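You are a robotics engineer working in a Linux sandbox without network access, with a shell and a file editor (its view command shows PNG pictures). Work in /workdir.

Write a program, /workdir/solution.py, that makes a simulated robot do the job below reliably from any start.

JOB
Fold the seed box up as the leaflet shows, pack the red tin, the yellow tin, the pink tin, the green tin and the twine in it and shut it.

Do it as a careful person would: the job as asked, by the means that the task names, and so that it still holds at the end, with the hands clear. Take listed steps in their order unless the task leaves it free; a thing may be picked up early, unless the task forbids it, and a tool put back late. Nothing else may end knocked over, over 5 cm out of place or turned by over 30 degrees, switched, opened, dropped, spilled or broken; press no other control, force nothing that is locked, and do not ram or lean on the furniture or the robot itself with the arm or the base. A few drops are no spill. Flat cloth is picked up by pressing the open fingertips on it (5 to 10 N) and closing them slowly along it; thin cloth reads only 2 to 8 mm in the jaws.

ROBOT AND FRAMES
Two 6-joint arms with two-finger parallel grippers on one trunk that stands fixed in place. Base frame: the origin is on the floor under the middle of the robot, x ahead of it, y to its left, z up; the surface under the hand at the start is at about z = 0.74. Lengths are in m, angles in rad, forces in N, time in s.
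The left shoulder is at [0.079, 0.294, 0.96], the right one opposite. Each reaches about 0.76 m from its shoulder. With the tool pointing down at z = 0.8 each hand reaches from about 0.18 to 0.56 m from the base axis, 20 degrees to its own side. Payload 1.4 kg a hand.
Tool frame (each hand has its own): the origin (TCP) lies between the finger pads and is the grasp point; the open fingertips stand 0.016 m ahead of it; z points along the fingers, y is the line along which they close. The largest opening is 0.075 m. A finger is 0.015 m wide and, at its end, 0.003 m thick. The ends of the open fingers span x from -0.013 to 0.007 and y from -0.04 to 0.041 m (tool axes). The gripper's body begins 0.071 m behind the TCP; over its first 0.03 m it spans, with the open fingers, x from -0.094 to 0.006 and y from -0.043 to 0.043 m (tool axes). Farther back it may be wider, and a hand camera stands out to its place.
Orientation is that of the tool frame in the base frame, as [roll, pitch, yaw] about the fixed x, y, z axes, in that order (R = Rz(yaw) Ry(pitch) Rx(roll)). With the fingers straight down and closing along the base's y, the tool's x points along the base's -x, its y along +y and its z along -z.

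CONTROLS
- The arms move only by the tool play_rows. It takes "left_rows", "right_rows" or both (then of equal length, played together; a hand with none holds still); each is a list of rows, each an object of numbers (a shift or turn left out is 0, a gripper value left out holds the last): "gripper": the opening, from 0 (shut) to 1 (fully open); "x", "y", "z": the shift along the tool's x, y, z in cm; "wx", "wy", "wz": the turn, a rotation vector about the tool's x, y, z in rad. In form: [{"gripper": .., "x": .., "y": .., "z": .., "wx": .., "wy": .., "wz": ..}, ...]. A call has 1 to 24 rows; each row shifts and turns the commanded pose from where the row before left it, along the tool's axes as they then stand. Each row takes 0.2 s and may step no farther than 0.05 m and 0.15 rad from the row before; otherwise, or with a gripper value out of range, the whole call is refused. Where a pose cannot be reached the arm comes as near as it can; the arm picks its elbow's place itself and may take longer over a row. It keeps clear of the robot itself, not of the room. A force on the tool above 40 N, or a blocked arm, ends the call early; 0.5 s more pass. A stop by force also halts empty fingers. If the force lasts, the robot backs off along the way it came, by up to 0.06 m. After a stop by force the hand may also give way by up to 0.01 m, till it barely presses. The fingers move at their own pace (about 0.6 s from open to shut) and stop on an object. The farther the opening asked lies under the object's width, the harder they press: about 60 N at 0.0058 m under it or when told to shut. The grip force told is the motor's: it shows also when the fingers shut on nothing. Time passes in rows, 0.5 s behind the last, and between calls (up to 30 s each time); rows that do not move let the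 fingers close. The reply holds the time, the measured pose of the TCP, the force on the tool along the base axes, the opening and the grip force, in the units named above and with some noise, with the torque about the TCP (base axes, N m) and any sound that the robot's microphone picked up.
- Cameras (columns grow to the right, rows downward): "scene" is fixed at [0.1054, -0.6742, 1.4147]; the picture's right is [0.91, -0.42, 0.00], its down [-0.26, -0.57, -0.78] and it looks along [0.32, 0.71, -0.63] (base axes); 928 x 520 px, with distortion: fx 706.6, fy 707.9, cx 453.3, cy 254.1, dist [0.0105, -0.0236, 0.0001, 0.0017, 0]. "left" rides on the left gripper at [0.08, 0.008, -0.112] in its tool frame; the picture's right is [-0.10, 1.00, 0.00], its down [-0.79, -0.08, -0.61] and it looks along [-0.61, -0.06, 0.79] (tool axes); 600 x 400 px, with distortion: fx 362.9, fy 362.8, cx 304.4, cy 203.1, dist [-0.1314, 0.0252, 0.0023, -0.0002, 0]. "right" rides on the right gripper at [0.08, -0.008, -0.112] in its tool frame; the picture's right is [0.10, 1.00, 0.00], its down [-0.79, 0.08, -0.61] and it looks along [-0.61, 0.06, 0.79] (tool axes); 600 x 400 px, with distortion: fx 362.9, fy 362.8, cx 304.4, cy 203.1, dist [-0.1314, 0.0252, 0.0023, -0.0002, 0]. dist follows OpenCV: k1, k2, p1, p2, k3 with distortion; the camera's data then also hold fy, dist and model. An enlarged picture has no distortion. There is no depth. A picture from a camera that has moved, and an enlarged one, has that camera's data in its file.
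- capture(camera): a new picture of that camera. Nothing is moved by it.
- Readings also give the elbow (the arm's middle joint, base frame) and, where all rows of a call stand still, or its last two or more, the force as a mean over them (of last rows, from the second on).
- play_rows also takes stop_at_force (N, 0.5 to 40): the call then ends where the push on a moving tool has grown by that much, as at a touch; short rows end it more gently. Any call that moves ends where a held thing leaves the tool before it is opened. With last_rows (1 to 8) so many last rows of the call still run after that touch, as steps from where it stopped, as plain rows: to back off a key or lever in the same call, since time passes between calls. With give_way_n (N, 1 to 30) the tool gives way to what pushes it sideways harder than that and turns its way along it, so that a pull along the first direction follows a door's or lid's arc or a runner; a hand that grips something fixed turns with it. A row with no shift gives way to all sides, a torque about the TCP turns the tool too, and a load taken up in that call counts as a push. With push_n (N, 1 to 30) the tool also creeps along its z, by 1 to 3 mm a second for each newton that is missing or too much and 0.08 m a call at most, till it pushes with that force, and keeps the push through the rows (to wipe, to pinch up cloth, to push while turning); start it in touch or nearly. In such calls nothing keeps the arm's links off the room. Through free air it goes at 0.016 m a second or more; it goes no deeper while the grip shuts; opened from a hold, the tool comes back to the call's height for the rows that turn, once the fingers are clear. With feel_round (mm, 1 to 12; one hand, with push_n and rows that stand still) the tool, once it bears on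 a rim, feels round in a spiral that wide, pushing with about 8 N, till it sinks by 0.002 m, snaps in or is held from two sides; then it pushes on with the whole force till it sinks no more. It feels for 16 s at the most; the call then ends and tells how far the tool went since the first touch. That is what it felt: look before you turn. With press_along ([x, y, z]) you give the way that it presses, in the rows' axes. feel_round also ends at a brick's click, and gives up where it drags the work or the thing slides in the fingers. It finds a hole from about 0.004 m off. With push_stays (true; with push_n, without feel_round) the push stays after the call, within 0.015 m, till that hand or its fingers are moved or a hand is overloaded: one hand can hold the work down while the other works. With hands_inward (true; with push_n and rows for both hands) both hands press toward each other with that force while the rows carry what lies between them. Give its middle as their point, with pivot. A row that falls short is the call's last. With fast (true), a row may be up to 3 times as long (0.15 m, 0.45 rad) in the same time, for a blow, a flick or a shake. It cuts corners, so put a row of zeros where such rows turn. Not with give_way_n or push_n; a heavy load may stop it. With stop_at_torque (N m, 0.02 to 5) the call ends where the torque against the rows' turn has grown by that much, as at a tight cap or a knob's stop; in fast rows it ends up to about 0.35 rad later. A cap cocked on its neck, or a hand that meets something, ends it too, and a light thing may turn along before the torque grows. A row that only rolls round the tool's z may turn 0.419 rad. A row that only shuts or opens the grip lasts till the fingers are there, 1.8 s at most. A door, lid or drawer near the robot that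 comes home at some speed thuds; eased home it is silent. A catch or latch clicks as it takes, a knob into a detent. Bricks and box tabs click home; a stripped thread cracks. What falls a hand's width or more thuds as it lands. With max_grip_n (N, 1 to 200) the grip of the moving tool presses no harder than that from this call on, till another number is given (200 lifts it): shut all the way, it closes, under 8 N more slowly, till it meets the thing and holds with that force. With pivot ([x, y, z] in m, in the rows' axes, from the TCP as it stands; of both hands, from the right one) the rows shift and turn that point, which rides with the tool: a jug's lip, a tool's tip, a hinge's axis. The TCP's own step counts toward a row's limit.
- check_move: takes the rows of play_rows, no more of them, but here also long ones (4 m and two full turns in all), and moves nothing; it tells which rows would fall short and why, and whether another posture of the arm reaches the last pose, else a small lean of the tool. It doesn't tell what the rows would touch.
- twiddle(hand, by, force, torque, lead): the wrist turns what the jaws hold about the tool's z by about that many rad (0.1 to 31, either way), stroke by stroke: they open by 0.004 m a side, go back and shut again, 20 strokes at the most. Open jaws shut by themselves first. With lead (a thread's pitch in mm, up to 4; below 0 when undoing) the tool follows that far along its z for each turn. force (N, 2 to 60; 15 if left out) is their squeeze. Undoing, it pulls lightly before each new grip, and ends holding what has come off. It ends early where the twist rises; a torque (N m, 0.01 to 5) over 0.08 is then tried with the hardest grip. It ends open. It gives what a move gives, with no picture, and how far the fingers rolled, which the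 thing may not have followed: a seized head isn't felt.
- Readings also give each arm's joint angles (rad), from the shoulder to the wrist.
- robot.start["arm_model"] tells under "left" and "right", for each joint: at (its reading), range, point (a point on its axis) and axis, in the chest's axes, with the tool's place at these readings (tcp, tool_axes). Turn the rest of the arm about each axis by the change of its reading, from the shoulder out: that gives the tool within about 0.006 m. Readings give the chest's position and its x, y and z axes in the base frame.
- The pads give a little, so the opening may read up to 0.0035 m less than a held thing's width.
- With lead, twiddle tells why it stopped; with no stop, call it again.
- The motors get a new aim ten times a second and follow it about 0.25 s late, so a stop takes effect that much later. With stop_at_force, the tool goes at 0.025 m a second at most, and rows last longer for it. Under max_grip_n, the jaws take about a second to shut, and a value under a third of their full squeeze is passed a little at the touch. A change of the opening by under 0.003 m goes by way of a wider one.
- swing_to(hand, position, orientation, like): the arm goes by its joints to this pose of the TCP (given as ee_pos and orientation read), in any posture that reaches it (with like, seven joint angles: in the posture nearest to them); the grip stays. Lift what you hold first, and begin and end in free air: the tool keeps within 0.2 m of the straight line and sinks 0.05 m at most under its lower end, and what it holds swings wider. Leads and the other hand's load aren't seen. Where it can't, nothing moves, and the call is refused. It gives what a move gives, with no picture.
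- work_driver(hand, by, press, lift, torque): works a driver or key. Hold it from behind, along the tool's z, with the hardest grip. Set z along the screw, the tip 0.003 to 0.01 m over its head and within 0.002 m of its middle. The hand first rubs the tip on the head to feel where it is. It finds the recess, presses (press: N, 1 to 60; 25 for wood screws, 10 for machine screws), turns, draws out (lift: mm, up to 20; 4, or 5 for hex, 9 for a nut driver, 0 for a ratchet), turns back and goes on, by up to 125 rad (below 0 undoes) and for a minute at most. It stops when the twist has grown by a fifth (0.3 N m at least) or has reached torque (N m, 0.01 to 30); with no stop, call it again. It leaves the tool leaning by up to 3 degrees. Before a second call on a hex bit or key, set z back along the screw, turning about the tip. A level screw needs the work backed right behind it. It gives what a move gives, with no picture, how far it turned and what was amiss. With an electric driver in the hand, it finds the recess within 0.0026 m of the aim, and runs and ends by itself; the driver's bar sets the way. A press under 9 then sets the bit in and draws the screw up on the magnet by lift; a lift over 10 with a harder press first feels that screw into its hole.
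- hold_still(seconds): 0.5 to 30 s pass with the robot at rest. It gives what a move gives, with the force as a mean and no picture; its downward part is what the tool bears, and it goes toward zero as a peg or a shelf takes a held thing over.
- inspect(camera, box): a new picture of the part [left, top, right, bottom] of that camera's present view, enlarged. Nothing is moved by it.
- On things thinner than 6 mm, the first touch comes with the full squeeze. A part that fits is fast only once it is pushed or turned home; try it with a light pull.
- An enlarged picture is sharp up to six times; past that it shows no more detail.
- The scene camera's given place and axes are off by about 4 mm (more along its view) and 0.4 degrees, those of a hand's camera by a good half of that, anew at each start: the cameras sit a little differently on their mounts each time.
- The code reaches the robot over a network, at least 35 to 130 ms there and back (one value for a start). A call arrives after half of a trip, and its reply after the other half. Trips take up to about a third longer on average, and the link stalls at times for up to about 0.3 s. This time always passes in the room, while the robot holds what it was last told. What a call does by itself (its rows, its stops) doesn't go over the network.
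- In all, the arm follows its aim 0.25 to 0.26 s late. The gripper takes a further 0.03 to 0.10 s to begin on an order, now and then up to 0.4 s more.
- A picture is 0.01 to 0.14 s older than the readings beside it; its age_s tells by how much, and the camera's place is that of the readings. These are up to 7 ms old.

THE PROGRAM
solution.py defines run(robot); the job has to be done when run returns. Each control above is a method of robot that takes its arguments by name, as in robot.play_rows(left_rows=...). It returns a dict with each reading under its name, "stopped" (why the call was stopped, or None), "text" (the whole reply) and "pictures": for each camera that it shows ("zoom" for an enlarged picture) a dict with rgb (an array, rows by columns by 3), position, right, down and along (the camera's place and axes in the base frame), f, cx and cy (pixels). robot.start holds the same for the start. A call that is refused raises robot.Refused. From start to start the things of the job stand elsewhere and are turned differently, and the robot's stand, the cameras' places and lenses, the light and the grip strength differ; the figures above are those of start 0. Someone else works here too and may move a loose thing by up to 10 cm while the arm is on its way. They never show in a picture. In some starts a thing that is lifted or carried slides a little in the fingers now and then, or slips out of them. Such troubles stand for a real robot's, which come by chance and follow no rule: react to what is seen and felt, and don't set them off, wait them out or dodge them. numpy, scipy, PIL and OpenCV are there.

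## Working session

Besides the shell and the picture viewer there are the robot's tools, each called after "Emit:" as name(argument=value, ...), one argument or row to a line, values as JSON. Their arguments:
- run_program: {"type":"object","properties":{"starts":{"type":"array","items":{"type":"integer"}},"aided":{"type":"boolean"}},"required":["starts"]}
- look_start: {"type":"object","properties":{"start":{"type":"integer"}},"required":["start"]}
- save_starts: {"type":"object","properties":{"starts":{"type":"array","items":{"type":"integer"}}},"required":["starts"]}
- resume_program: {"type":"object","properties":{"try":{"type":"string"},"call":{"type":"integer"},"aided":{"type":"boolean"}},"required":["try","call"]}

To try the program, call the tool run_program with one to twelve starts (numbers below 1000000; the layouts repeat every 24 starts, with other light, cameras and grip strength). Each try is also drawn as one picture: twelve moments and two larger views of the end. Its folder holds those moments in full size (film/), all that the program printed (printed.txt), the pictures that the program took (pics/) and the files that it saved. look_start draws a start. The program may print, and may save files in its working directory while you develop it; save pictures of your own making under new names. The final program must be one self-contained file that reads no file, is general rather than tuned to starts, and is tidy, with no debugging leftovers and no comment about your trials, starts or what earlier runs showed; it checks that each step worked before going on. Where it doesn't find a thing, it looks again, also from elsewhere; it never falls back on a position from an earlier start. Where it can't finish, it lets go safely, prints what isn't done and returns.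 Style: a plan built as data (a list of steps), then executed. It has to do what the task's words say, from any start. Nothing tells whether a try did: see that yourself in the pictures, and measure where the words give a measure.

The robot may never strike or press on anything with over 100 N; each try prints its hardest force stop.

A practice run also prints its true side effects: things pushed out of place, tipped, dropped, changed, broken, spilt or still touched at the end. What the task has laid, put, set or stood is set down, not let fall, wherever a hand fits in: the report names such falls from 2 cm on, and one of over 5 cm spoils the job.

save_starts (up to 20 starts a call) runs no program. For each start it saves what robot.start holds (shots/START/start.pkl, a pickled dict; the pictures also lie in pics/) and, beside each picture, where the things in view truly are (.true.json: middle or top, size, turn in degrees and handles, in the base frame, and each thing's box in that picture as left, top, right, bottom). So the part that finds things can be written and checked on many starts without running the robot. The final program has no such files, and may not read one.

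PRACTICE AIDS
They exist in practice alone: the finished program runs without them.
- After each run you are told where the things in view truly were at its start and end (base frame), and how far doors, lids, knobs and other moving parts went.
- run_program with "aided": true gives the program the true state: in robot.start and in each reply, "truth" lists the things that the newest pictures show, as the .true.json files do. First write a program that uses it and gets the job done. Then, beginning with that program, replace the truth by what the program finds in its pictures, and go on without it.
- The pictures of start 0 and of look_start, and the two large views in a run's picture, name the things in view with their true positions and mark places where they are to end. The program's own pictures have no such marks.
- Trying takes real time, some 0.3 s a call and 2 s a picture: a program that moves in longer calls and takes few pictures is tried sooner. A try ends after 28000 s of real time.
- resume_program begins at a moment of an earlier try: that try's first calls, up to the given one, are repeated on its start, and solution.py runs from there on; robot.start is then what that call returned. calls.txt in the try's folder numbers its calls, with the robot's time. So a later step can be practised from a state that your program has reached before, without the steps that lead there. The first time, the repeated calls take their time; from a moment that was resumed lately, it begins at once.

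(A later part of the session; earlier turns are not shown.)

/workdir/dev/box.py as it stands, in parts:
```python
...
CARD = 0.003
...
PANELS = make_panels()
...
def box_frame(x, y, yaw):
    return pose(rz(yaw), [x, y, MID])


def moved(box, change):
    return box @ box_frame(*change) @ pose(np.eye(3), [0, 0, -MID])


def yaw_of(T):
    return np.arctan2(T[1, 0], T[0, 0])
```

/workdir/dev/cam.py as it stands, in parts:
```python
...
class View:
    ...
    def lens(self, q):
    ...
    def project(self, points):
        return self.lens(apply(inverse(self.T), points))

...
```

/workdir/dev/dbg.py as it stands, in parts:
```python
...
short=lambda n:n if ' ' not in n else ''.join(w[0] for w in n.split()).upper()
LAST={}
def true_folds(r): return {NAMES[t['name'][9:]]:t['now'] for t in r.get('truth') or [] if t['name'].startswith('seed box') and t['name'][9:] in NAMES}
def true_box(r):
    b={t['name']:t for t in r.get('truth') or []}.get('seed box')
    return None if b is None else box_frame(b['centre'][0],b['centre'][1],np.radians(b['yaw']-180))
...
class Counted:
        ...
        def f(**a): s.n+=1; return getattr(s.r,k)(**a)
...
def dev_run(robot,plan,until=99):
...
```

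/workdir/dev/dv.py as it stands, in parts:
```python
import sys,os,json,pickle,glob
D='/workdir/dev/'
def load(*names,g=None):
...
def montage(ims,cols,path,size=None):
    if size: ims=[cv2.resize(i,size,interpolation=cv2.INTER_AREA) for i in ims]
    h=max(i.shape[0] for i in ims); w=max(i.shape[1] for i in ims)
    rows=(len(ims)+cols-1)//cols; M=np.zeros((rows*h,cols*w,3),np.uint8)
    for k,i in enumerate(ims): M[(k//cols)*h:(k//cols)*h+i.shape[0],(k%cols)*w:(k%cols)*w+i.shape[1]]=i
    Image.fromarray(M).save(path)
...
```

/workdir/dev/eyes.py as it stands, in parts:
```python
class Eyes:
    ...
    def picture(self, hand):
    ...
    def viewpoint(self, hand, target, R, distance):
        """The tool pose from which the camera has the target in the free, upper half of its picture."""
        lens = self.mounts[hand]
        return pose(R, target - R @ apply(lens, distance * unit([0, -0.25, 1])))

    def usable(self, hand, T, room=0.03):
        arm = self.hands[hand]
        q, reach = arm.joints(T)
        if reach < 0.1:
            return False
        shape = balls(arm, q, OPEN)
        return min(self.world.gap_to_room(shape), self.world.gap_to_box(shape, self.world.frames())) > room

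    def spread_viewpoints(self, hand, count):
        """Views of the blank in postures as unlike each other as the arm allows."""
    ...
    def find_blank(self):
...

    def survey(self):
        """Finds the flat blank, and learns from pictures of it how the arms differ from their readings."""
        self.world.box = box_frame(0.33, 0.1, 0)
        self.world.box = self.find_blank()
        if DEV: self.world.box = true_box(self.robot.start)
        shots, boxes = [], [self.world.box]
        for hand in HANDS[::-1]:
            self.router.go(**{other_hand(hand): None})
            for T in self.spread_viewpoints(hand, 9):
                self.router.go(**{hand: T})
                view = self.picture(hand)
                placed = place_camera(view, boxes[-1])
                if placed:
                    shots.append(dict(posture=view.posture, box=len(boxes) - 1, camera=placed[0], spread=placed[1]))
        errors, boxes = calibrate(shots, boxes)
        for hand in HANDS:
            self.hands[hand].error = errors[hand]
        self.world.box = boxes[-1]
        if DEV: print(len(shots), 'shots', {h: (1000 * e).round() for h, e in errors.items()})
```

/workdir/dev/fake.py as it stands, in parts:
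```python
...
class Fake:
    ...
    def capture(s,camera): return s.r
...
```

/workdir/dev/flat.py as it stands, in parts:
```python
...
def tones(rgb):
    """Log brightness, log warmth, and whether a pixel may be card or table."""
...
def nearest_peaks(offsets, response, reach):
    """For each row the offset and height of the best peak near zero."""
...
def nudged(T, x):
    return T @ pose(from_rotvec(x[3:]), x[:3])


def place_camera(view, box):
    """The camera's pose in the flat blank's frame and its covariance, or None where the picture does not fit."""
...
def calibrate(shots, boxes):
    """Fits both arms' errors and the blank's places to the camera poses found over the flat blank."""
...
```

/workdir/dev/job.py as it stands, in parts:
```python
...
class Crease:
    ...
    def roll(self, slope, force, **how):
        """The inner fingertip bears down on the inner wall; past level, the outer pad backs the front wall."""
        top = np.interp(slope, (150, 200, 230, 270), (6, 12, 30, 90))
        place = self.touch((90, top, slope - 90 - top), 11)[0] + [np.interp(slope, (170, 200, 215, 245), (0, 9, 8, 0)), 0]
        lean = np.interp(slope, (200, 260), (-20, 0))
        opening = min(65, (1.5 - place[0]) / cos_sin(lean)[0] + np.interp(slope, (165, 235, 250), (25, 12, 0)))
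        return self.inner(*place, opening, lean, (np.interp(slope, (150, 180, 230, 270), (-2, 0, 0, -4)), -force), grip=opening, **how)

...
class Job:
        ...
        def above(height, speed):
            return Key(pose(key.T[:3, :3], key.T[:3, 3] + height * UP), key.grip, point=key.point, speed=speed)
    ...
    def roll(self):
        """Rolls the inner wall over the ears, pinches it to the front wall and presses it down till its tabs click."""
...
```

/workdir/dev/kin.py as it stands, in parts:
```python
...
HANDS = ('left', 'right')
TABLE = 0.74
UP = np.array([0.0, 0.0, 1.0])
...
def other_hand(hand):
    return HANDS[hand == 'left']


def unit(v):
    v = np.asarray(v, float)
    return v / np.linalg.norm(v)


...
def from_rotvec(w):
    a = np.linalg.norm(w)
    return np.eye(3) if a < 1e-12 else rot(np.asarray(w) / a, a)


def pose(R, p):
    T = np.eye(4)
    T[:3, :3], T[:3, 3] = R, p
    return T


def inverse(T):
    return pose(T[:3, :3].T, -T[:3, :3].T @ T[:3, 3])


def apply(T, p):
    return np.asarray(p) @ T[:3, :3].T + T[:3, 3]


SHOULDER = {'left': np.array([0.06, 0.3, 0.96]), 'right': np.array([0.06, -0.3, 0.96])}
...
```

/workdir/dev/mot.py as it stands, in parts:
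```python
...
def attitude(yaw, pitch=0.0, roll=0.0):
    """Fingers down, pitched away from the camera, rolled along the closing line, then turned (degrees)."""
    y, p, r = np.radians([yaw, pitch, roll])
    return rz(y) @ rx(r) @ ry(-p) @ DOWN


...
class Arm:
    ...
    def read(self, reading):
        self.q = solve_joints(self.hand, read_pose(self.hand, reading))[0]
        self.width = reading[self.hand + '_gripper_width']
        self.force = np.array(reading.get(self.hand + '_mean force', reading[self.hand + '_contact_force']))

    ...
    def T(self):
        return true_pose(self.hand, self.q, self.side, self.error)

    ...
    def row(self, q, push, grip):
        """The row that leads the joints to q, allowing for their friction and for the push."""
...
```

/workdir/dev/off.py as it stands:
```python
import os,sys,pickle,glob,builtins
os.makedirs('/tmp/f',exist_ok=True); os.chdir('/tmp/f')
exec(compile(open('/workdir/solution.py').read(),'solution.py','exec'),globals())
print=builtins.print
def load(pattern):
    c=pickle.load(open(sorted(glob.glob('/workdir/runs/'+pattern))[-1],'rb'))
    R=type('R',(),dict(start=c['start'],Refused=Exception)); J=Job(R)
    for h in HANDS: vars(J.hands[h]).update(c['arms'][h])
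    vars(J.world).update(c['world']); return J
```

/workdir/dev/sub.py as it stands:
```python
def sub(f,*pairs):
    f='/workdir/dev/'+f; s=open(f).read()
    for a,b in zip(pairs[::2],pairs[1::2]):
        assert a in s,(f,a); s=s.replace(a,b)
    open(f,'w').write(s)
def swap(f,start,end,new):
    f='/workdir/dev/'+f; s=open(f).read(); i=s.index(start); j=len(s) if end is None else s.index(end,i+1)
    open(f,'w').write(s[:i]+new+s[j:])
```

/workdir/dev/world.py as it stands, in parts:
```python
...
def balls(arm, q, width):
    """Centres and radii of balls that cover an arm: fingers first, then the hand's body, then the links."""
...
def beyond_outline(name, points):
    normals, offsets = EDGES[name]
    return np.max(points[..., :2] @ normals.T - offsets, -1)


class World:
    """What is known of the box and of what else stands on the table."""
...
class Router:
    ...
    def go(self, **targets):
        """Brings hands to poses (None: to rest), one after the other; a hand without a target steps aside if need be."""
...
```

View /tmp/a.png

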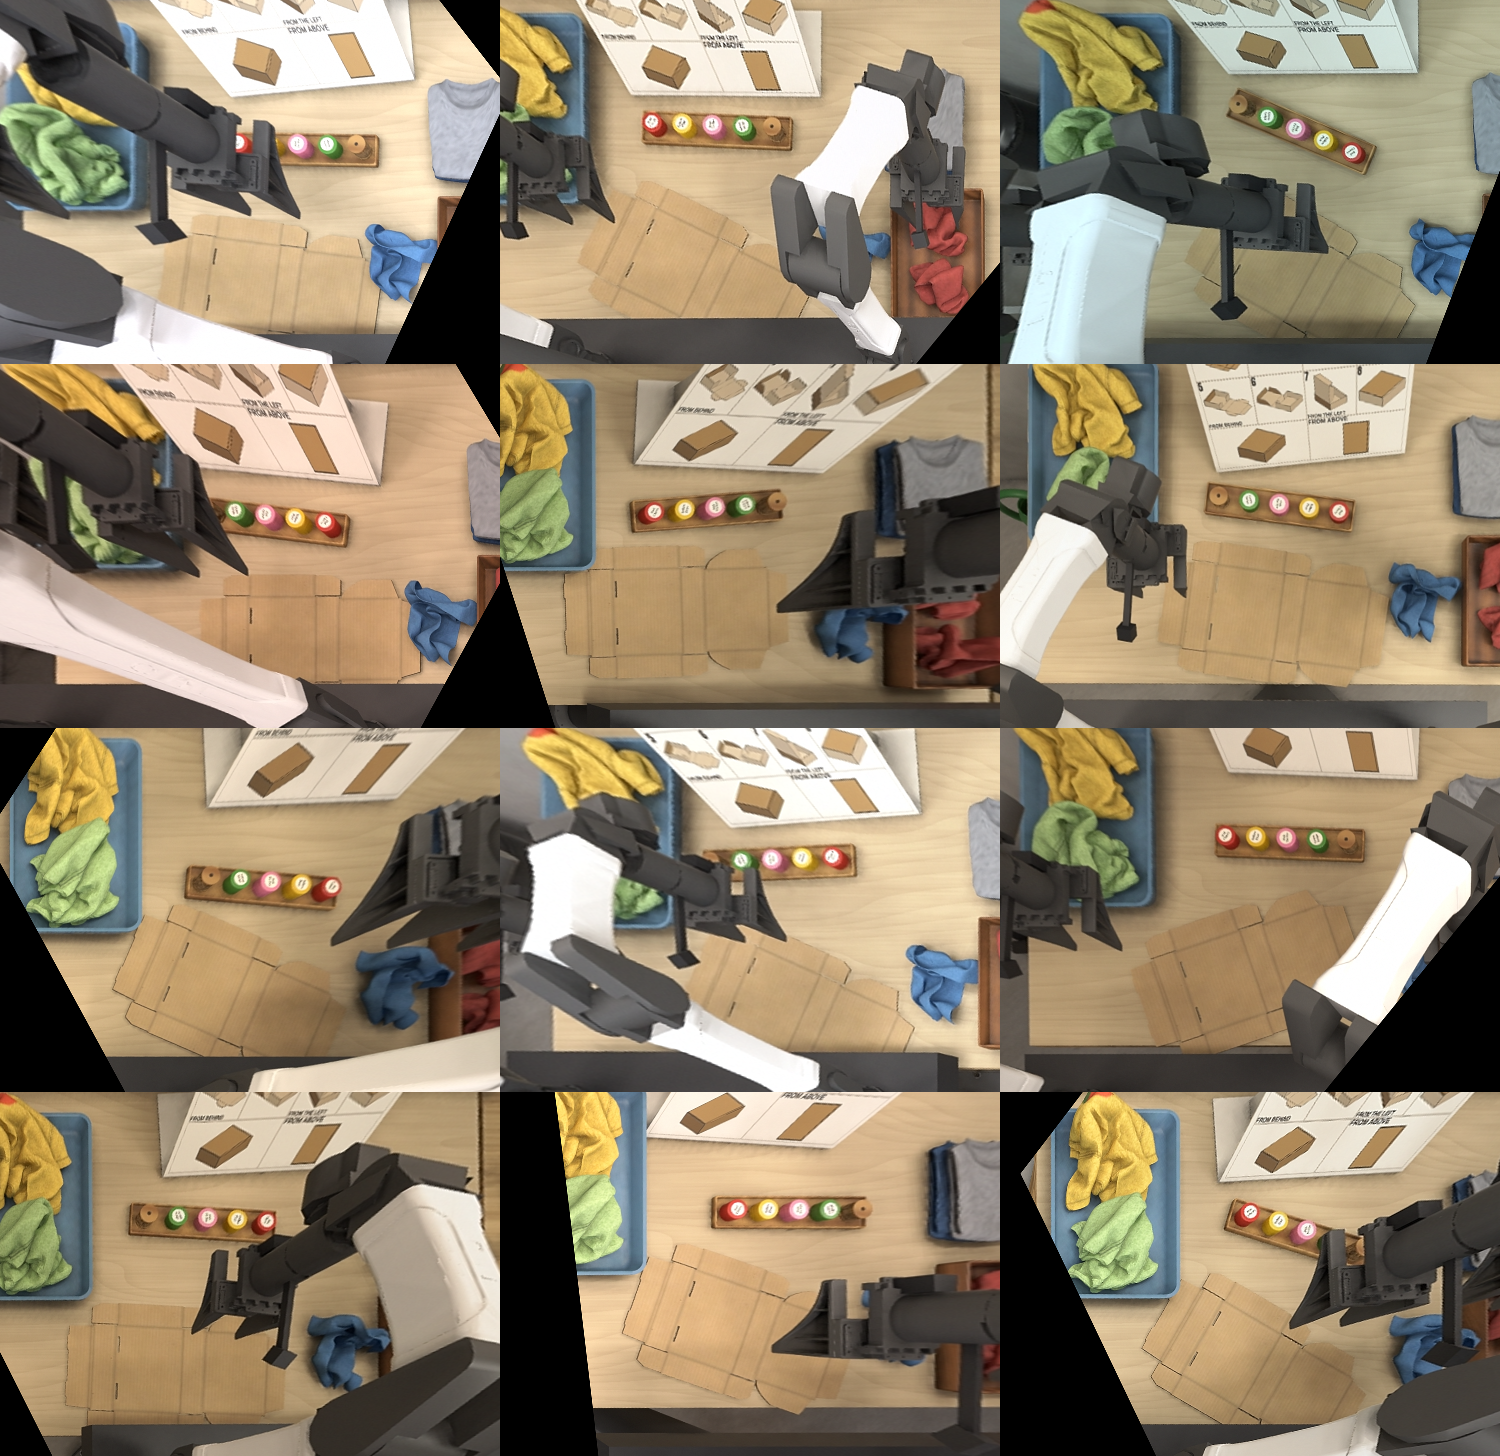

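```bash
cd /workdir; cat > dev/track.py <<'EOF'
NAMES = list(PANELS)
# CARRIES[i, k]: turning crease i moves panel k.
CARRIES = np.eye(len(NAMES), dtype=bool)
for _k, (_parent, *_) in enumerate(PANELS.values()):
    if _parent:
        CARRIES[:, _k] |= CARRIES[:, NAMES.index(_parent)]


def make_rims():
    """Points on the rims of both faces of each panel: panel, crease (0 for a cut edge), place, direction, outward normal."""
    slots = [np.array([(u + 32, v), (u, v)])[::s] / 1000 for u in (-70, 38) for v, s in ((67.7, 1), (72.7, -1))]
    rims = []
    for k, (name, (parent, _, _, outline)) in enumerate(PANELS.items()):
        joined = [n for n, panel in PANELS.items() if panel[0] == name or n == parent]
        for a, b in list(zip(outline, np.roll(outline, -1, 0))) + [s[::-1] for s in slots if parent is None]:
            count, along = max(1, round(np.linalg.norm(b - a) / 0.008)), unit(b - a)
            out = np.array([along[1], -along[0]]) * (-1 if parent is None and abs(a[1] - 0.07) < 0.003 else 1)
            for place in a + (np.arange(count)[:, None] + 0.5) / count * (b - a):
                beyond = [n for n in joined if beyond_outline(n, place + 0.002 * out) < 0]
                crease = max(k, NAMES.index(beyond[0])) if beyond else 0
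                tab = 0.0025 * (name == 'inner' and out[1] > 0.9 and 0.038 < abs(place[0]) < 0.07)
                rims += [(k, crease, *(place + tab * out), face * CARD / 2, *along, 0, *out, 0) for face in (1, -1) if face < 0 or crease in (0, k)]
    rims = np.array(rims)
    return rims[:, 0].astype(int), rims[:, 1].astype(int), rims[:, 2:5], rims[:, 5:8], rims[:, 8:]


RIM_PANEL, RIM_CREASE, RIM_PLACE, RIM_ALONG, RIM_OUT = make_rims()
BEARINGS = 12


def stacked_frames(box, angles):
    """The frames of all panels for each row of fold angles (degrees)."""
    frames = np.tile(box, (len(angles), len(NAMES), 1, 1))
    for k, (parent, point, axis, _) in list(enumerate(PANELS.values()))[1:]:
        turn = np.tile(np.eye(4), (len(angles), 1, 1))
        turn[:, :3, :3] = Rot.from_rotvec(np.radians(angles[:, k, None]) * axis).as_matrix()
        turn[:, :3, 3] = point - turn[:, :3, :3] @ point
        frames[:, k] = frames[:, NAMES.index(parent)] @ turn
    return frames


def uncovered(view, shapes):
    """Where the picture is free of these sets of balls."""
    free = np.ones(view.size[::-1], np.uint8)
    for centres, radii in shapes:
        local = apply(inverse(view.T), centres)
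        for (x, y), place, r in zip(view.lens(local), local, radii):
            if place[2] > 0.02 + r and np.hypot(*place[:2]) - r < 1.2 * place[2]:
                cv2.circle(free, (int(x), int(y)), int(view.f[0] * (r + 0.001) / place[2] + 2), 0, -1)
    free[:4] = free[-4:] = free[:, :4] = free[:, -4:] = 0
    return free > 0


class Rims:
    """The box's rims as a camera would see them, for each row of fold angles."""

    def __init__(self, view, box, angles, chosen=None, solid=None):
        chosen = np.ones(len(NAMES), bool) if chosen is None else chosen
        index, eye = np.flatnonzero(chosen[RIM_PANEL]), view.T[:3, 3]
        self.panel, crease, face = RIM_PANEL[index], RIM_CREASE[index], np.sign(RIM_PLACE[index, 2])
        self.frames = stacked_frames(box, angles)
        F, bend = self.frames[:, self.panel, :3], angles[:, crease]
        self.along, out = (np.einsum('hnij,nj->hni', F[..., :3], v[index]) for v in (RIM_ALONG, RIM_OUT))
        corner = (face > 0) * CARD / 2 * np.tan(np.radians(np.clip(bend, 0, 120) / 2))
        self.place = np.einsum('hnij,nj->hni', F[..., :3], RIM_PLACE[index]) + F[..., 3] - corner[..., None] * out
        sight = eye - self.place
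        self.range = np.linalg.norm(sight, axis=-1)
        facing = np.sum(F[..., 2] * sight, -1) * face > 0
        shown = facing | (crease == 0) & (np.sum(out * sight, -1) > 0.2 * self.range)
        for k in np.flatnonzero(chosen if solid is None else solid):
            R, origin = self.frames[:, k, :3, :3], self.frames[:, k, None, :3, 3]
            place, way = (self.place - origin) @ R, sight @ R
            share = -place[..., 2] / np.where(way[..., 2] == 0, 1e-9, way[..., 2])
            crosses = (share > 0) & (share < 1) & (np.abs(place[..., 2]) > 0.001) & (self.panel != k) & shown
            shown[crosses] = beyond_outline(NAMES[k], place[crosses] + share[crosses, None] * way[crosses]) > 0.0005
        self.across = np.cross(self.along, sight)
        squareness = np.linalg.norm(self.across, axis=-1) / self.range
        self.across /= np.maximum(squareness * self.range, 1e-9)[..., None]
        self.pixel = view.project(self.place)
        step = view.project(self.place + 0.001 * self.along) - self.pixel
        self.map = np.round(np.arctan2(step[..., 1], step[..., 0]) / np.pi * BEARINGS).astype(int) % BEARINGS + BEARINGS * ((crease > 0) & (bend < 20))
        self.weight = shown * squareness * np.where((crease > 0) & (face < 0), 0.3, 1) * (sight @ view.T[:3, 2] < -0.5 * self.range)

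    def keep(self, view):
        """Keeps only what the picture shows of the first row."""
        shown = (self.weight[0] > 0) & look_up(view.free, self.pixel[0])
        for name in ('place', 'along', 'across', 'range', 'pixel', 'map', 'weight'):
            setattr(self, name, getattr(self, name)[0, shown])
        self.panel = self.panel[shown]
        return self

    def slopes(self, view):
        """How far each rim point moves across its line with the box's place, each fold angle, and the camera's pose."""
        F = self.frames[0]
        axes = np.array([UP] + [F[k, :3, :3] @ PANELS[n][2] for k, n in enumerate(NAMES) if k])
        pivots = np.array([apply(F[k], PANELS[n][1]) for k, n in enumerate(NAMES)])
        turns = np.einsum('nki,ni->nk', np.cross(axes, self.place[:, None] - pivots), self.across) * CARRIES[:, self.panel].T
        camera = -np.c_[self.across @ view.T[:3, :3], np.cross(self.place - view.T[:3, 3], self.across) @ view.T[:3, :3]]
        return np.c_[self.across @ F[0, :3, :2], turns], camera


def look_up(image, pixels, *first):
    x, y = (np.clip(np.round(pixels[..., k]).astype(int), 0, image.shape[-1 - k] - 1) for k in (0, 1))
    return image[(*first, y, x)]


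def edge_maps(view):
    """For each bearing, how much the picture looks like a sharp edge, then how much like a dark line."""
    light, warmth, _ = np.moveaxis(tones(view.rgb), 2, 0)
    x, y = np.meshgrid(*[np.arange(-9, 10.0)] * 2)
    edges, lines = [], []
    for bearing in np.arange(BEARINGS) * np.pi / BEARINGS:
        a, n = x * np.cos(bearing) + y * np.sin(bearing), y * np.cos(bearing) - x * np.sin(bearing)
        fine, broad, line = (np.exp(-0.5 * (a / 3.5) ** 2 - 0.5 * (n / s) ** 2) for s in (0.9, 2.7, 2.0))
        kernel = fine * n / np.sum(fine * n * n) - broad * n / np.sum(broad * n * n)
        edges.append(np.hypot(cv2.filter2D(light, -1, kernel) / 0.008, cv2.filter2D(warmth, -1, kernel) / 0.008))
        line *= n * n - np.sum(line * n * n) / line.sum()
        lines.append(np.maximum(cv2.filter2D(light, -1, line / np.abs(line).sum()), 0) / 0.012)
    return np.array(edges + lines, np.float32)


def evidence(view, slack):
    """What speaks for or against a rim within so many pixels of each place."""
    maps = [cv2.blur(cv2.dilate(m / (1 + m), np.ones((slack, slack))), (slack, slack)) for m in view.maps]
    return np.array([(m - 0.5 * cv2.blur(m, (31, 31)) - 0.22) * view.free for m in maps])


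class Tracker:
    """Fits the box's place and fold angles to pictures."""

    def __init__(self, world, unsure):
        self.box, self.expected = world.box, np.array([world.fold[n] for n in NAMES])
        self.angles, self.unsure = self.expected.copy(), [k for k, n in enumerate(NAMES) if n in unsure]
        self.steady = ~CARRIES[self.unsure].any(0)
        self.spread = np.r_[0.03, 0.03, np.radians([10] + [25 if n in unsure else 1.5 for n in NAMES[1:]])]
        self.views = []

    def add(self, view):
        view.free, view.maps = uncovered(view, view.hidden), edge_maps(view)
        view.coarse, view.fine, view.given = evidence(view, 7), evidence(view, 3), view.T
        self.views.append(view)

    def doubt(self, view):
        """The spread (m, rad) that a picture from this view would leave in the box's place and the unsure angles."""
        rims = Rims(view, self.box, self.angles[None]).keep(view)
        J = np.hstack(rims.slopes(view)) * (rims.weight * view.f[0] / rims.range / 4)[:, None]
        spread = np.sqrt(np.diag(np.linalg.inv(J.T @ J + np.diag(np.r_[self.spread, [0.001] * 3, [0.004] * 3] ** -2))))
        return spread[[0, 1, 2] + [2 + k for k in self.unsure]]

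    def search_place(self, reach, turn, step):
        """The places within reach (m) and turn (rad) where the steady panels fit best."""
        shifts, turns = np.arange(-reach, reach + step / 2, step), np.arange(-turn, turn + 1e-6, step / 0.12)
        grid = np.stack(np.meshgrid(shifts, shifts, indexing='ij'), -1).reshape(-1, 1, 2)
        scores = np.zeros((len(turns), len(grid)))
        for view in self.views:
            everywhere = copy.copy(view)
            everywhere.free = view.free if reach < 0.03 else np.ones_like(view.free)
            for n, angle in enumerate(turns):
                rims = Rims(view, moved(self.box, (0, 0, angle)), self.angles[None], self.steady).keep(everywhere)
                pixels = view.project(rims.place + grid @ self.box[:3, :2].T)
                scores[n] += look_up(view.coarse, pixels, rims.map) @ rims.weight
        scores = scores.reshape(len(turns), len(shifts), -1)
        peaks = np.argwhere(scores == ndi.maximum_filter(scores, 5))
        peaks = peaks[np.argsort(-scores[tuple(peaks.T)])[:2]]
        return [moved(self.box, (shifts[i], shifts[j], turns[n])) for n, i, j in peaks]

    def score(self, box, angles, chosen, solid, kind):
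        total = -0.5 * np.sum(((angles - self.expected) / 25) ** 2, 1)
        for view in self.views:
            rims = Rims(view, box, angles, chosen, solid)
            total += np.sum(look_up(getattr(view, kind), rims.pixel, rims.map) * rims.weight, 1)
        return total

    def search_angles(self, box):
        """The sets of unsure angles that fit best, found crease by crease from the floor outward."""
        found = self.angles[None]
        for n, k in enumerate(self.unsure):
            solid = ~CARRIES[self.unsure[n + 1:]].any(0)
            values = np.arange(-1, 121, 0.7 if NAMES[k] == 'lid' else 1.5)
            values = values[np.abs(values - self.expected[k]) < (50 if len(self.unsure) > 1 else 125)]
            trials = np.repeat(found, len(values), 0)
            trials[:, k] = np.tile(values, len(found))
            scores, found = self.score(box, trials, solid & ~self.steady, solid, 'coarse'), []
            for trial in trials[np.argsort(-scores)]:
                if len(found) < 10 and all(np.abs(trial - f).max() > (2 if n + 1 < len(self.unsure) else 6) for f in found):
                    found.append(trial)
            found = np.array(found)
        return found[:3]

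    def refine(self, box, angles):
        """Draws the rims onto the nearest edges; gives the fit's score, the share of rims with an edge, and the result."""
        count, offsets = len(self.spread), np.arange(-14, 15) / 2
        prior = np.r_[self.spread, ([0.001] * 3 + [0.004] * 3) * len(self.views)] ** -2
        x = np.r_[0, 0, 0, np.radians(angles - self.expected)[1:], np.zeros(6 * len(self.views))]
        for reach in (3, 2.5, 2, 1.5, 1.2, 1.0):
            information, pull, fitting, shown = np.diag(prior), -prior * x, 0, 1e-9
            for n, view in enumerate(self.views):
                own = slice(count + 6 * n, count + 6 * n + 6)
                view.T = nudged(view.given, x[own])
                rims = Rims(view, moved(box, x[:3]), self.expected[None] + np.degrees(np.r_[0, x[3:count]])).keep(view)
                size = rims.range / view.f[0]
                pixels = view.project(rims.place[:, None] + (size[:, None] * offsets)[..., None] * rims.across[:, None])
                strips = ndi.map_coordinates(view.maps, [rims.map[:, None] + 0 * offsets, pixels[..., 1], pixels[..., 0]], order=1)
                miss, height = nearest_peaks(offsets, strips / (1 + strips), 1.5 * reach)
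                J = np.zeros((len(miss), len(x)))
                J[:, :count], J[:, own] = rims.slopes(view)
                J /= size[:, None]
                weight = rims.weight * np.clip(2 * height - 0.5, 0, 1) / (1 + (miss / reach) ** 2) / 2.0 ** 2
                information, pull = information + J.T @ (J * weight[:, None]), pull + J.T @ (weight * miss)
                fitting, shown = fitting + rims.weight @ ((np.abs(miss) < 1.5) & (height > 0.4)), shown + rims.weight.sum()
            x = x + np.linalg.solve(information, pull)
        box, angles = moved(box, x[:3]), self.expected + np.degrees(np.r_[0, x[3:count]])
        score = self.score(box, angles[None], None, None, 'fine')[0]
        for view in self.views:
            view.T = view.given
        return score, fitting / shown, box, angles, np.sqrt(np.diag(np.linalg.inv(information)))[:count]

    def fit(self, reach=0.015, turn=0.075, step=0.0015):
        """All fits that were tried, the best first."""
        fits = [self.refine(box, angles) for box in self.search_place(reach, turn, step) for angles in self.search_angles(box)]
        return sorted(fits, key=lambda fit: -fit[0])
EOF
sed -i 's/world flat eyes/world flat track eyes/' dev/mk; sed -i 's/\bNAMES\b/TNAMES/g' dev/dbg.py; dev/mk d1
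cat > dev/tt.py <<'EOF'
exec(open('/workdir/dev/off.py').read())
sys.path.insert(0,'/workdir/dev')
from dv import montage
def loadv(p):
    d=pickle.load(open(p if p[0]=='/' else '/workdir/runs/'+p+'.pkl','rb')); v=object.__new__(View); vars(v).update(d['view']); return v,d
def draw(v,box,angles,label=''):
    im=cv2.resize(v.rgb,None,fx=1.3,fy=1.3,interpolation=cv2.INTER_CUBIC); r=Rims(v,box,angles[None]).keep(v)
    for u,m,w in zip((r.pixel+.5)*1.3-.5,r.map,r.weight): cv2.circle(im,(int(u[0]*16),int(u[1]*16)),20,(255,0,0) if m<BEARINGS else (0,0,255),-1,cv2.LINE_AA,4)
    cv2.putText(im,label,(3,18),0,0.6,(0,0,255),2); return im
def truth_of(d):
    W=World(); W.fold.update(d['fold']); W.fold.update(d['true_fold']); W.box=d['true_box'] if d['true_box'] is not None else d['box']; return W
EOF
cat > /tmp/t.py <<'EOF'
exec(open('/workdir/dev/tt.py').read())
ims=[]
for p in ['046_start5/v000','046_start5/v001','053_start5/v001','046_start5/v004','024_start5/v009','043_start5/v012']:
    v,d=loadv(p); W=truth_of(d); T=Tracker(W,[]); t=time.time(); T.add(v); f=T.fit()[0]
    print(p,round(time.time()-t,1),round(f[0],1),round(f[1],2),(inverse(W.box)@f[2])[:2,3]*1000,np.degrees(yaw_of(inverse(W.box)@f[2])).round(1),f[3]-T.expected)
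    ims.append(draw(v,f[2],f[3],p))
montage(ims,2,'/tmp/a.png')
EOF
python3 /tmp/t.py
```

```text
046_start5/v000 2.0 88.7 0.93 [2.0172 1.1242] -1.0 [ 0.      0.0281 -0.3833 -0.409   0.1432 -0.181  -0.0629  0.3128  0.4427 -0.8728  0.0776  0.1937 -0.7947  0.1473 -0.0014]
046_start5/v001 1.8 53.4 0.92 [-0.1319  0.167 ] -0.5 [ 0.     -0.9821 -0.0233  0.      0.5718  0.097   0.      1.2457  0.1466 -0.066   0.0534  0.617  -0.0001  0.1119  0.    ]
053_start5/v001 1.7 11.1 0.89 [0.3815 0.626 ] 0.7 [ 0.     -0.0029 -0.0083  0.     -0.0999 -0.1119 -0.0148  0.      0.      0.      0.      0.      0.      0.      0.    ]
046_start5/v004 1.9 20.1 0.91 [0.2028 0.6767] -0.8 [ 0.      0.      0.      0.      0.3487 -0.0949 -0.8402  0.      0.      0.     -0.1475  0.      0.      0.      0.    ]
024_start5/v009 1.6 64.7 0.96 [0.8939 0.5971] -0.8 [ 0.      0.064  -0.0732 -0.1786 -0.0837  0.0054  0.     -0.0948 -0.0131 -0.2287  0.1038  0.      0.      0.      0.    ]
043_start5/v012 1.8 73.4 0.96 [0.7162 1.4315] -0.1 [ 0.      0.4243 -0.3677 -0.4883 -0.2855 -0.0252  0.     -1.2203  0.9263  0.4035  0.0741  0.3166  0.2904  0.5791  0.    ]
```

View /tmp/a.png

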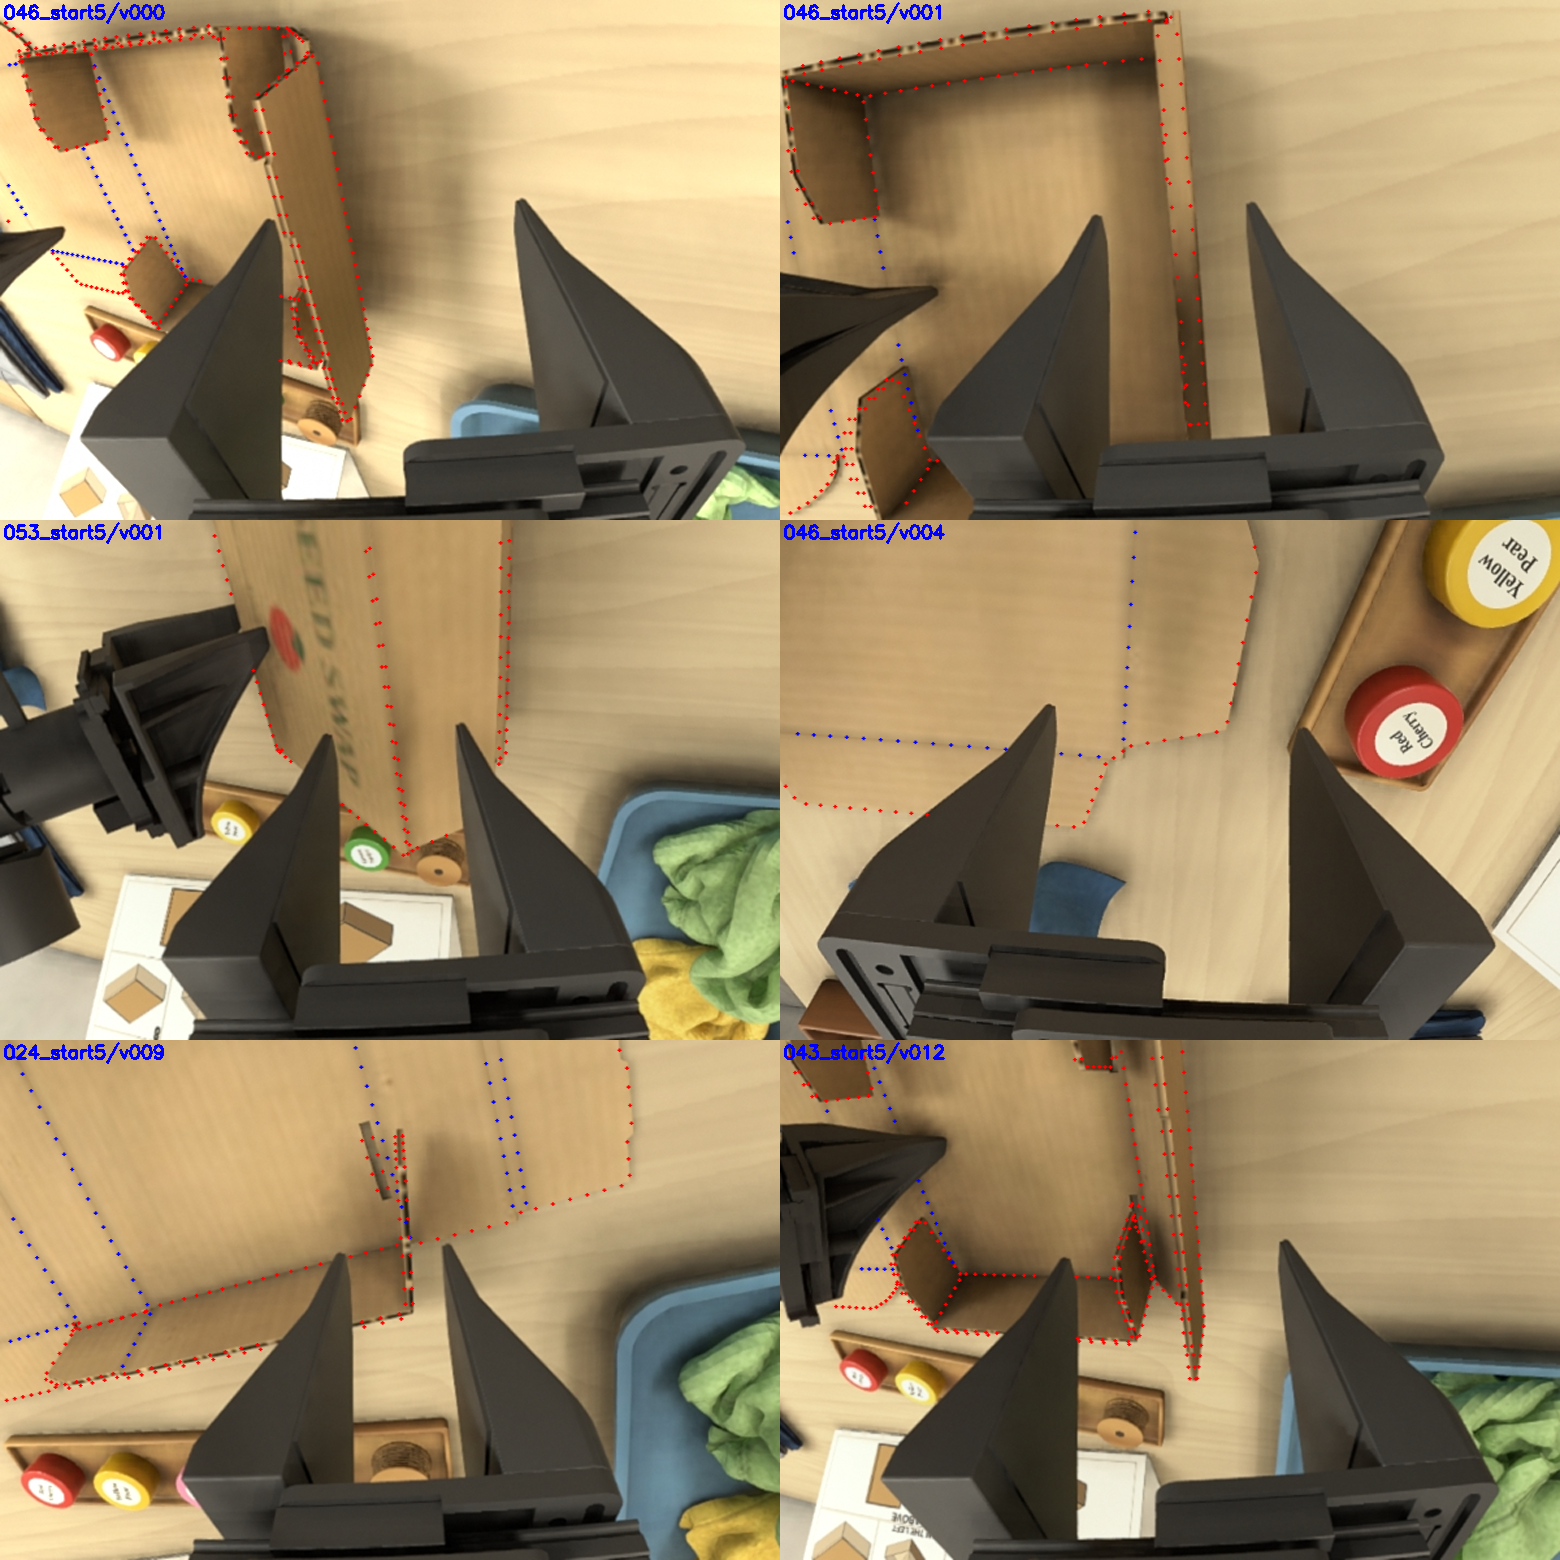

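```bash
cd /workdir; cat > /tmp/t.py <<'EOF'
exec(open('/workdir/dev/tt.py').read())
GROUP=[['front','top','inner'],['back','lid','flap']]
for run in sys.argv[1:]:
  for p in sorted(glob.glob(f'/workdir/runs/{run}_start5/v*.pkl')):
    v,d=loadv(p); W=truth_of(d); true=dict(W.fold); ch=[n for n in NAMES if abs(true[n]-d['fold'][n])>3]
    if not ch: continue
    for g in GROUP:
        if set(g)&set(ch): ch=list(set(ch)|set(g))
    for n in ch: W.fold[n]=d['fold'][n] if abs(d['fold'][n]-true[n])<30 else true[n]-15
    B=W.box; W.box=moved(B,(0.004,-0.003,0.02))
    T=Tracker(W,ch); t=time.time(); T.add(v); fs=T.fit(); f=fs[0]
    print(p[14:-4],round(time.time()-t,1),'sc',[round(g[0]) for g in fs[:4]],round(f[1],2),((inverse(B)@f[2])[:2,3]*1000).round(),np.degrees(yaw_of(inverse(B)@f[2])).round(1),' '.join(f"{short(NAMES[k])} {true[NAMES[k]]:.0f}/{f[3][k]:.1f}±{np.degrees(f[4][2+k]):.1f}" for k in T.unsure),flush=True)
EOF
(python3 /tmp/t.py 024 038 > /tmp/o1 2>&1 &  python3 /tmp/t.py 043 046 048 > /tmp/o2 2>&1; wait); cat /tmp/o1 /tmp/o2
```

```text
024_start5/v001 2.3 sc [32, 32, 29, 5] 0.94 [0. 1.] -1.0 FS 4/4.0±1.8
024_start5/v002 1.7 sc [44, 44, 43, 11] 0.91 [ 1. -1.] -0.7 FS 12/11.6±2.2
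024_start5/v003 1.6 sc [59, 51, 47, 27] 0.94 [1. 0.] -0.8 FS 78/78.7±0.5
024_start5/v006 1.6 sc [38, 37, 35] 0.94 [0. 1.] -0.0 NS 9/7.8±1.6
024_start5/v007 1.7 sc [58, 47, 47] 0.88 [ 0. -0.] 0.1 NS 80/80.0±0.5
024_start5/v009 1.8 sc [68, 65, 63, 26] 0.96 [1. 0.] -0.8 FFE 78/76.2±0.5
024_start5/v011 1.9 sc [98, 95, 94, 44] 0.92 [-0.  0.] -0.2 NFE 78/75.9±0.6
024_start5/v013 2.5 sc [62, 59, 54, 9] 0.92 [ 1. -2.] -0.5 FBE 78/77.4±0.5
024_start5/v015 2.1 sc [95, 93, 92] 0.93 [0. 1.] -1.0 NBE 78/75.7±0.6
038_start5/v001 4.4 sc [44, 42, 34, 31] 0.65 [10.  0.] -2.9 front 89/82.0±0.7 top 89/92.5±15.8 inner 90/94.5±15.7 FS 89/95.9±1.3 FFE 90/93.6±0.7 NFE 90/85.3±0.6
038_start5/v002 1.7 sc [19, 19, 19, 5] 0.89 [-0.  2.] -0.3 NS 89/74.9±25.0
038_start5/v003 1.7 sc [20, 20, 20, 19] 0.96 [-0. -0.] -0.5 FW 12/10.1±3.2
038_start5/v004 1.7 sc [27, 24, 22, 7] 0.97 [1. 0.] -0.5 FW 75/76.4±0.7
038_start5/v006 1.7 sc [28, 28, 28, 8] 0.97 [-0.  2.] -0.8 NW 10/9.8±6.3
038_start5/v007 2.1 sc [34, 34, 30, 30] 0.93 [-2.  2.] -0.6 NW 86/87.3±0.6
038_start5/v009 1.6 sc [28, 28, 28, 2] 0.94 [2. 0.] -0.4 FW 60/60.5±2.4
038_start5/v010 2.7 sc [30, 30, 30, 25] 0.94 [-1. -1.] -0.5 back -0/-0.9±1.5 lid 0/0.6±1.7 flap 5/14.5±3.1
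043_start5/v001 2.2 sc [59, 56, 55, 20] 0.93 [1. 0.] -0.0 FFE 90/87.8±0.5
043_start5/v003 1.7 sc [101, 99, 98] 0.93 [-0.  0.] -0.3 NFE 90/89.6±0.6
043_start5/v005 1.6 sc [65, 59, 58, 0] 0.94 [ 0. -1.] -0.2 FBE 90/90.7±0.5
043_start5/v007 1.8 sc [106, 104, 102] 0.91 [1. 1.] -0.3 NBE 90/89.7±0.6
043_start5/v011 2.1 sc [43, 38, 37, 4] 0.84 [1. 2.] -0.3 front 21/10.4±1.3 top 0/47.5±7.3 inner 0/-34.3±8.3
043_start5/v012 2.5 sc [72, 72, 70, 29] 0.95 [1. 1.] -0.4 front 50/46.5±2.2 top 0/10.6±16.1 inner 36/31.5±14.2
046_start5/v001 4.9 sc [70, 69, 69, 12] 0.8 [1. 3.] -0.9 front 89/80.9±0.5 top 88/96.3±14.4 inner 91/91.1±14.3 NS 89/88.1±0.5
046_start5/v004 2.0 sc [20, 20, 20, 5] 0.91 [0. 1.] -0.9 FW 8/6.3±3.3
046_start5/v005 1.8 sc [26, 22, 21, 1] 0.91 [ 1. -1.] -1.2 FW 103/100.9±0.8
046_start5/v006 1.8 sc [23, 23, 23, 4] 0.89 [ 1. -0.] -1.3 FS 89/78.0±25.0
046_start5/v007 1.7 sc [23, 23, 23, 2] 0.94 [-1.  2.] -0.8 NW 5/8.3±6.5
046_start5/v008 1.7 sc [25, 25, 25, -2] 0.94 [-1.  2.] -0.8 NW 17/15.5±3.6
046_start5/v009 1.6 sc [38, 38, 36, 22] 0.94 [-0.  0.] -1.2 NW 97/94.1±0.8
046_start5/v012 2.8 sc [45, 43, 43, 7] 0.93 [-0. -1.] -1.2 back 1/4.4±0.8 lid 6/7.4±1.0 flap 1/12.3±2.2
046_start5/v013 3.5 sc [52, 52, 51, 51] 0.97 [ 0. -1.] -0.7 back 8/6.8±0.9 lid 6/9.3±1.2 flap 79/78.2±1.3
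046_start5/v014 3.1 sc [47, 47, 47, 46] 0.91 [ 1. -1.] 0.2 back 8/7.3±0.8 lid 7/7.8±1.1 flap 79/75.8±0.9
046_start5/v015 2.7 sc [33, 31, 30, 13] 0.94 [ 3. -0.] -1.1 back 6/-0.2±1.3 lid 2/0.7±1.9 flap 103/102.1±1.4
048_start5/v004 2.6 sc [56, 56, 55, 7] 0.93 [-0. -2.] -1.1 back 4/3.2±0.8 lid 8/9.1±1.0 flap 1/12.3±1.8
048_start5/v005 2.5 sc [72, 70, 70] 0.95 [-1. -2.] -0.2 back 8/7.4±1.0 lid 8/13.2±1.2 flap 62/61.3±0.9
048_start5/v006 2.2 sc [63, 62, 61] 0.89 [2. 2.] -0.5 back 8/14.1±1.7 lid 12/2.4±2.3 flap 62/63.8±1.6 FW 96/99.8±2.0
048_start5/v007 4.2 sc [55, 54, 54, 53] 0.97 [-3.  1.] -0.3 back 90/92.1±1.1 lid 51/48.9±1.3 flap 62/60.9±1.4
```

```bash
cd /workdir; cat > /tmp/e.py <<'EOF'
import sys; sys.path.insert(0,'/workdir/dev')
from sub import *
swap('eyes.py','    def survey(self):',None,'''    def overview(self, hand, x, y):
        """A pose from which a hand's camera looks at a place of the table from high above."""
        bearing = np.degrees(np.arctan2(y - SHOULDER[hand][1], x - SHOULDER[hand][0]))
        for distance, pitch in product((0.34, 0.3, 0.26), (-10, 0, 10, 20, 30, 45)):
            T = self.viewpoint(hand, np.array([x, y, TABLE]), attitude(bearing, pitch), distance)
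            if T[2, 3] > TABLE + 0.14 and self.usable(hand, T):
                return T
        return None

    def survey(self):
        """Finds the flat blank, and learns from pictures of it how the arms differ from their readings."""
        self.world.box = box_frame(0.33, 0.1, 0)
        self.world.box = self.find_blank()
        if DEV: self.world.box = true_box(self.robot.start)
        shots, views, boxes = [], [], [self.world.box]
        around = {'left': ((0.66, 0.05), (0.66, 0.28), (0.45, 0.45)), 'right': ((0.66, 0.0), (0.64, -0.2), (0.42, -0.3))}
        for hand in HANDS[::-1]:
            self.router.go(**{other_hand(hand): None})
            for T in self.spread_viewpoints(hand, 9) + [self.overview(hand, *place) for place in around[hand]]:
                if T is None:
                    if DEV: print('no overview')
                    continue
                self.router.go(**{hand: T})
                views.append(self.picture(hand))
                placed = place_camera(views[-1], boxes[-1])
                if placed:
                    shots.append(dict(posture=views[-1].posture, box=len(boxes) - 1, camera=placed[0], spread=placed[1]))
        errors, boxes = calibrate(shots, boxes)
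        for hand in HANDS:
            self.hands[hand].error = errors[hand]
        self.world.box = boxes[-1]
        self.router.go(left=None, right=None)
        self.robot.capture(camera='scene')
        if DEV: print(len(shots), 'shots', {h: (1000 * e).round() for h, e in errors.items()})
''')
EOF
python3 /tmp/e.py; cat > dev/d3.py <<'EOF'
PLAN=[('survey','survey')]
def run(robot): dev_run(robot,PLAN)
EOF
dev/mk d3; cat > /tmp/t.py <<'EOF'
exec(open('/workdir/dev/off.py').read()); J=load('013_start5/ck_1*')
for h,ps in {'left': ((0.66, 0.05), (0.66, 0.28), (0.45, 0.45)), 'right': ((0.66, 0.0), (0.64, -0.2), (0.42, -0.3))}.items():
    for p in ps:
        T=J.eyes.overview(h,*p); print(h,p,None if T is None else ((T[:3,3]*1000).round(),T[:3,2]*10))
EOF
python3 /tmp/t.py
```

```text
left (0.66, 0.05) (array([549., 101., 907.]), array([ 3.2, -1.3, -9.4]))
left (0.66, 0.28) (array([538., 288., 907.]), array([ 3.4, -0.1, -9.4]))
left (0.45, 0.45) (array([395., 433., 939.]), array([  0.,   0., -10.]))
right (0.66, 0.0) (array([529., -72., 885.]), array([ 4.5,  2.2, -8.7]))
right (0.64, -0.2) (array([ 521., -227.,  908.]), array([ 3.4,  0.6, -9.4]))
right (0.42, -0.3) (array([ 363., -306.,  940.]), array([  0.,   0., -10.]))
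```

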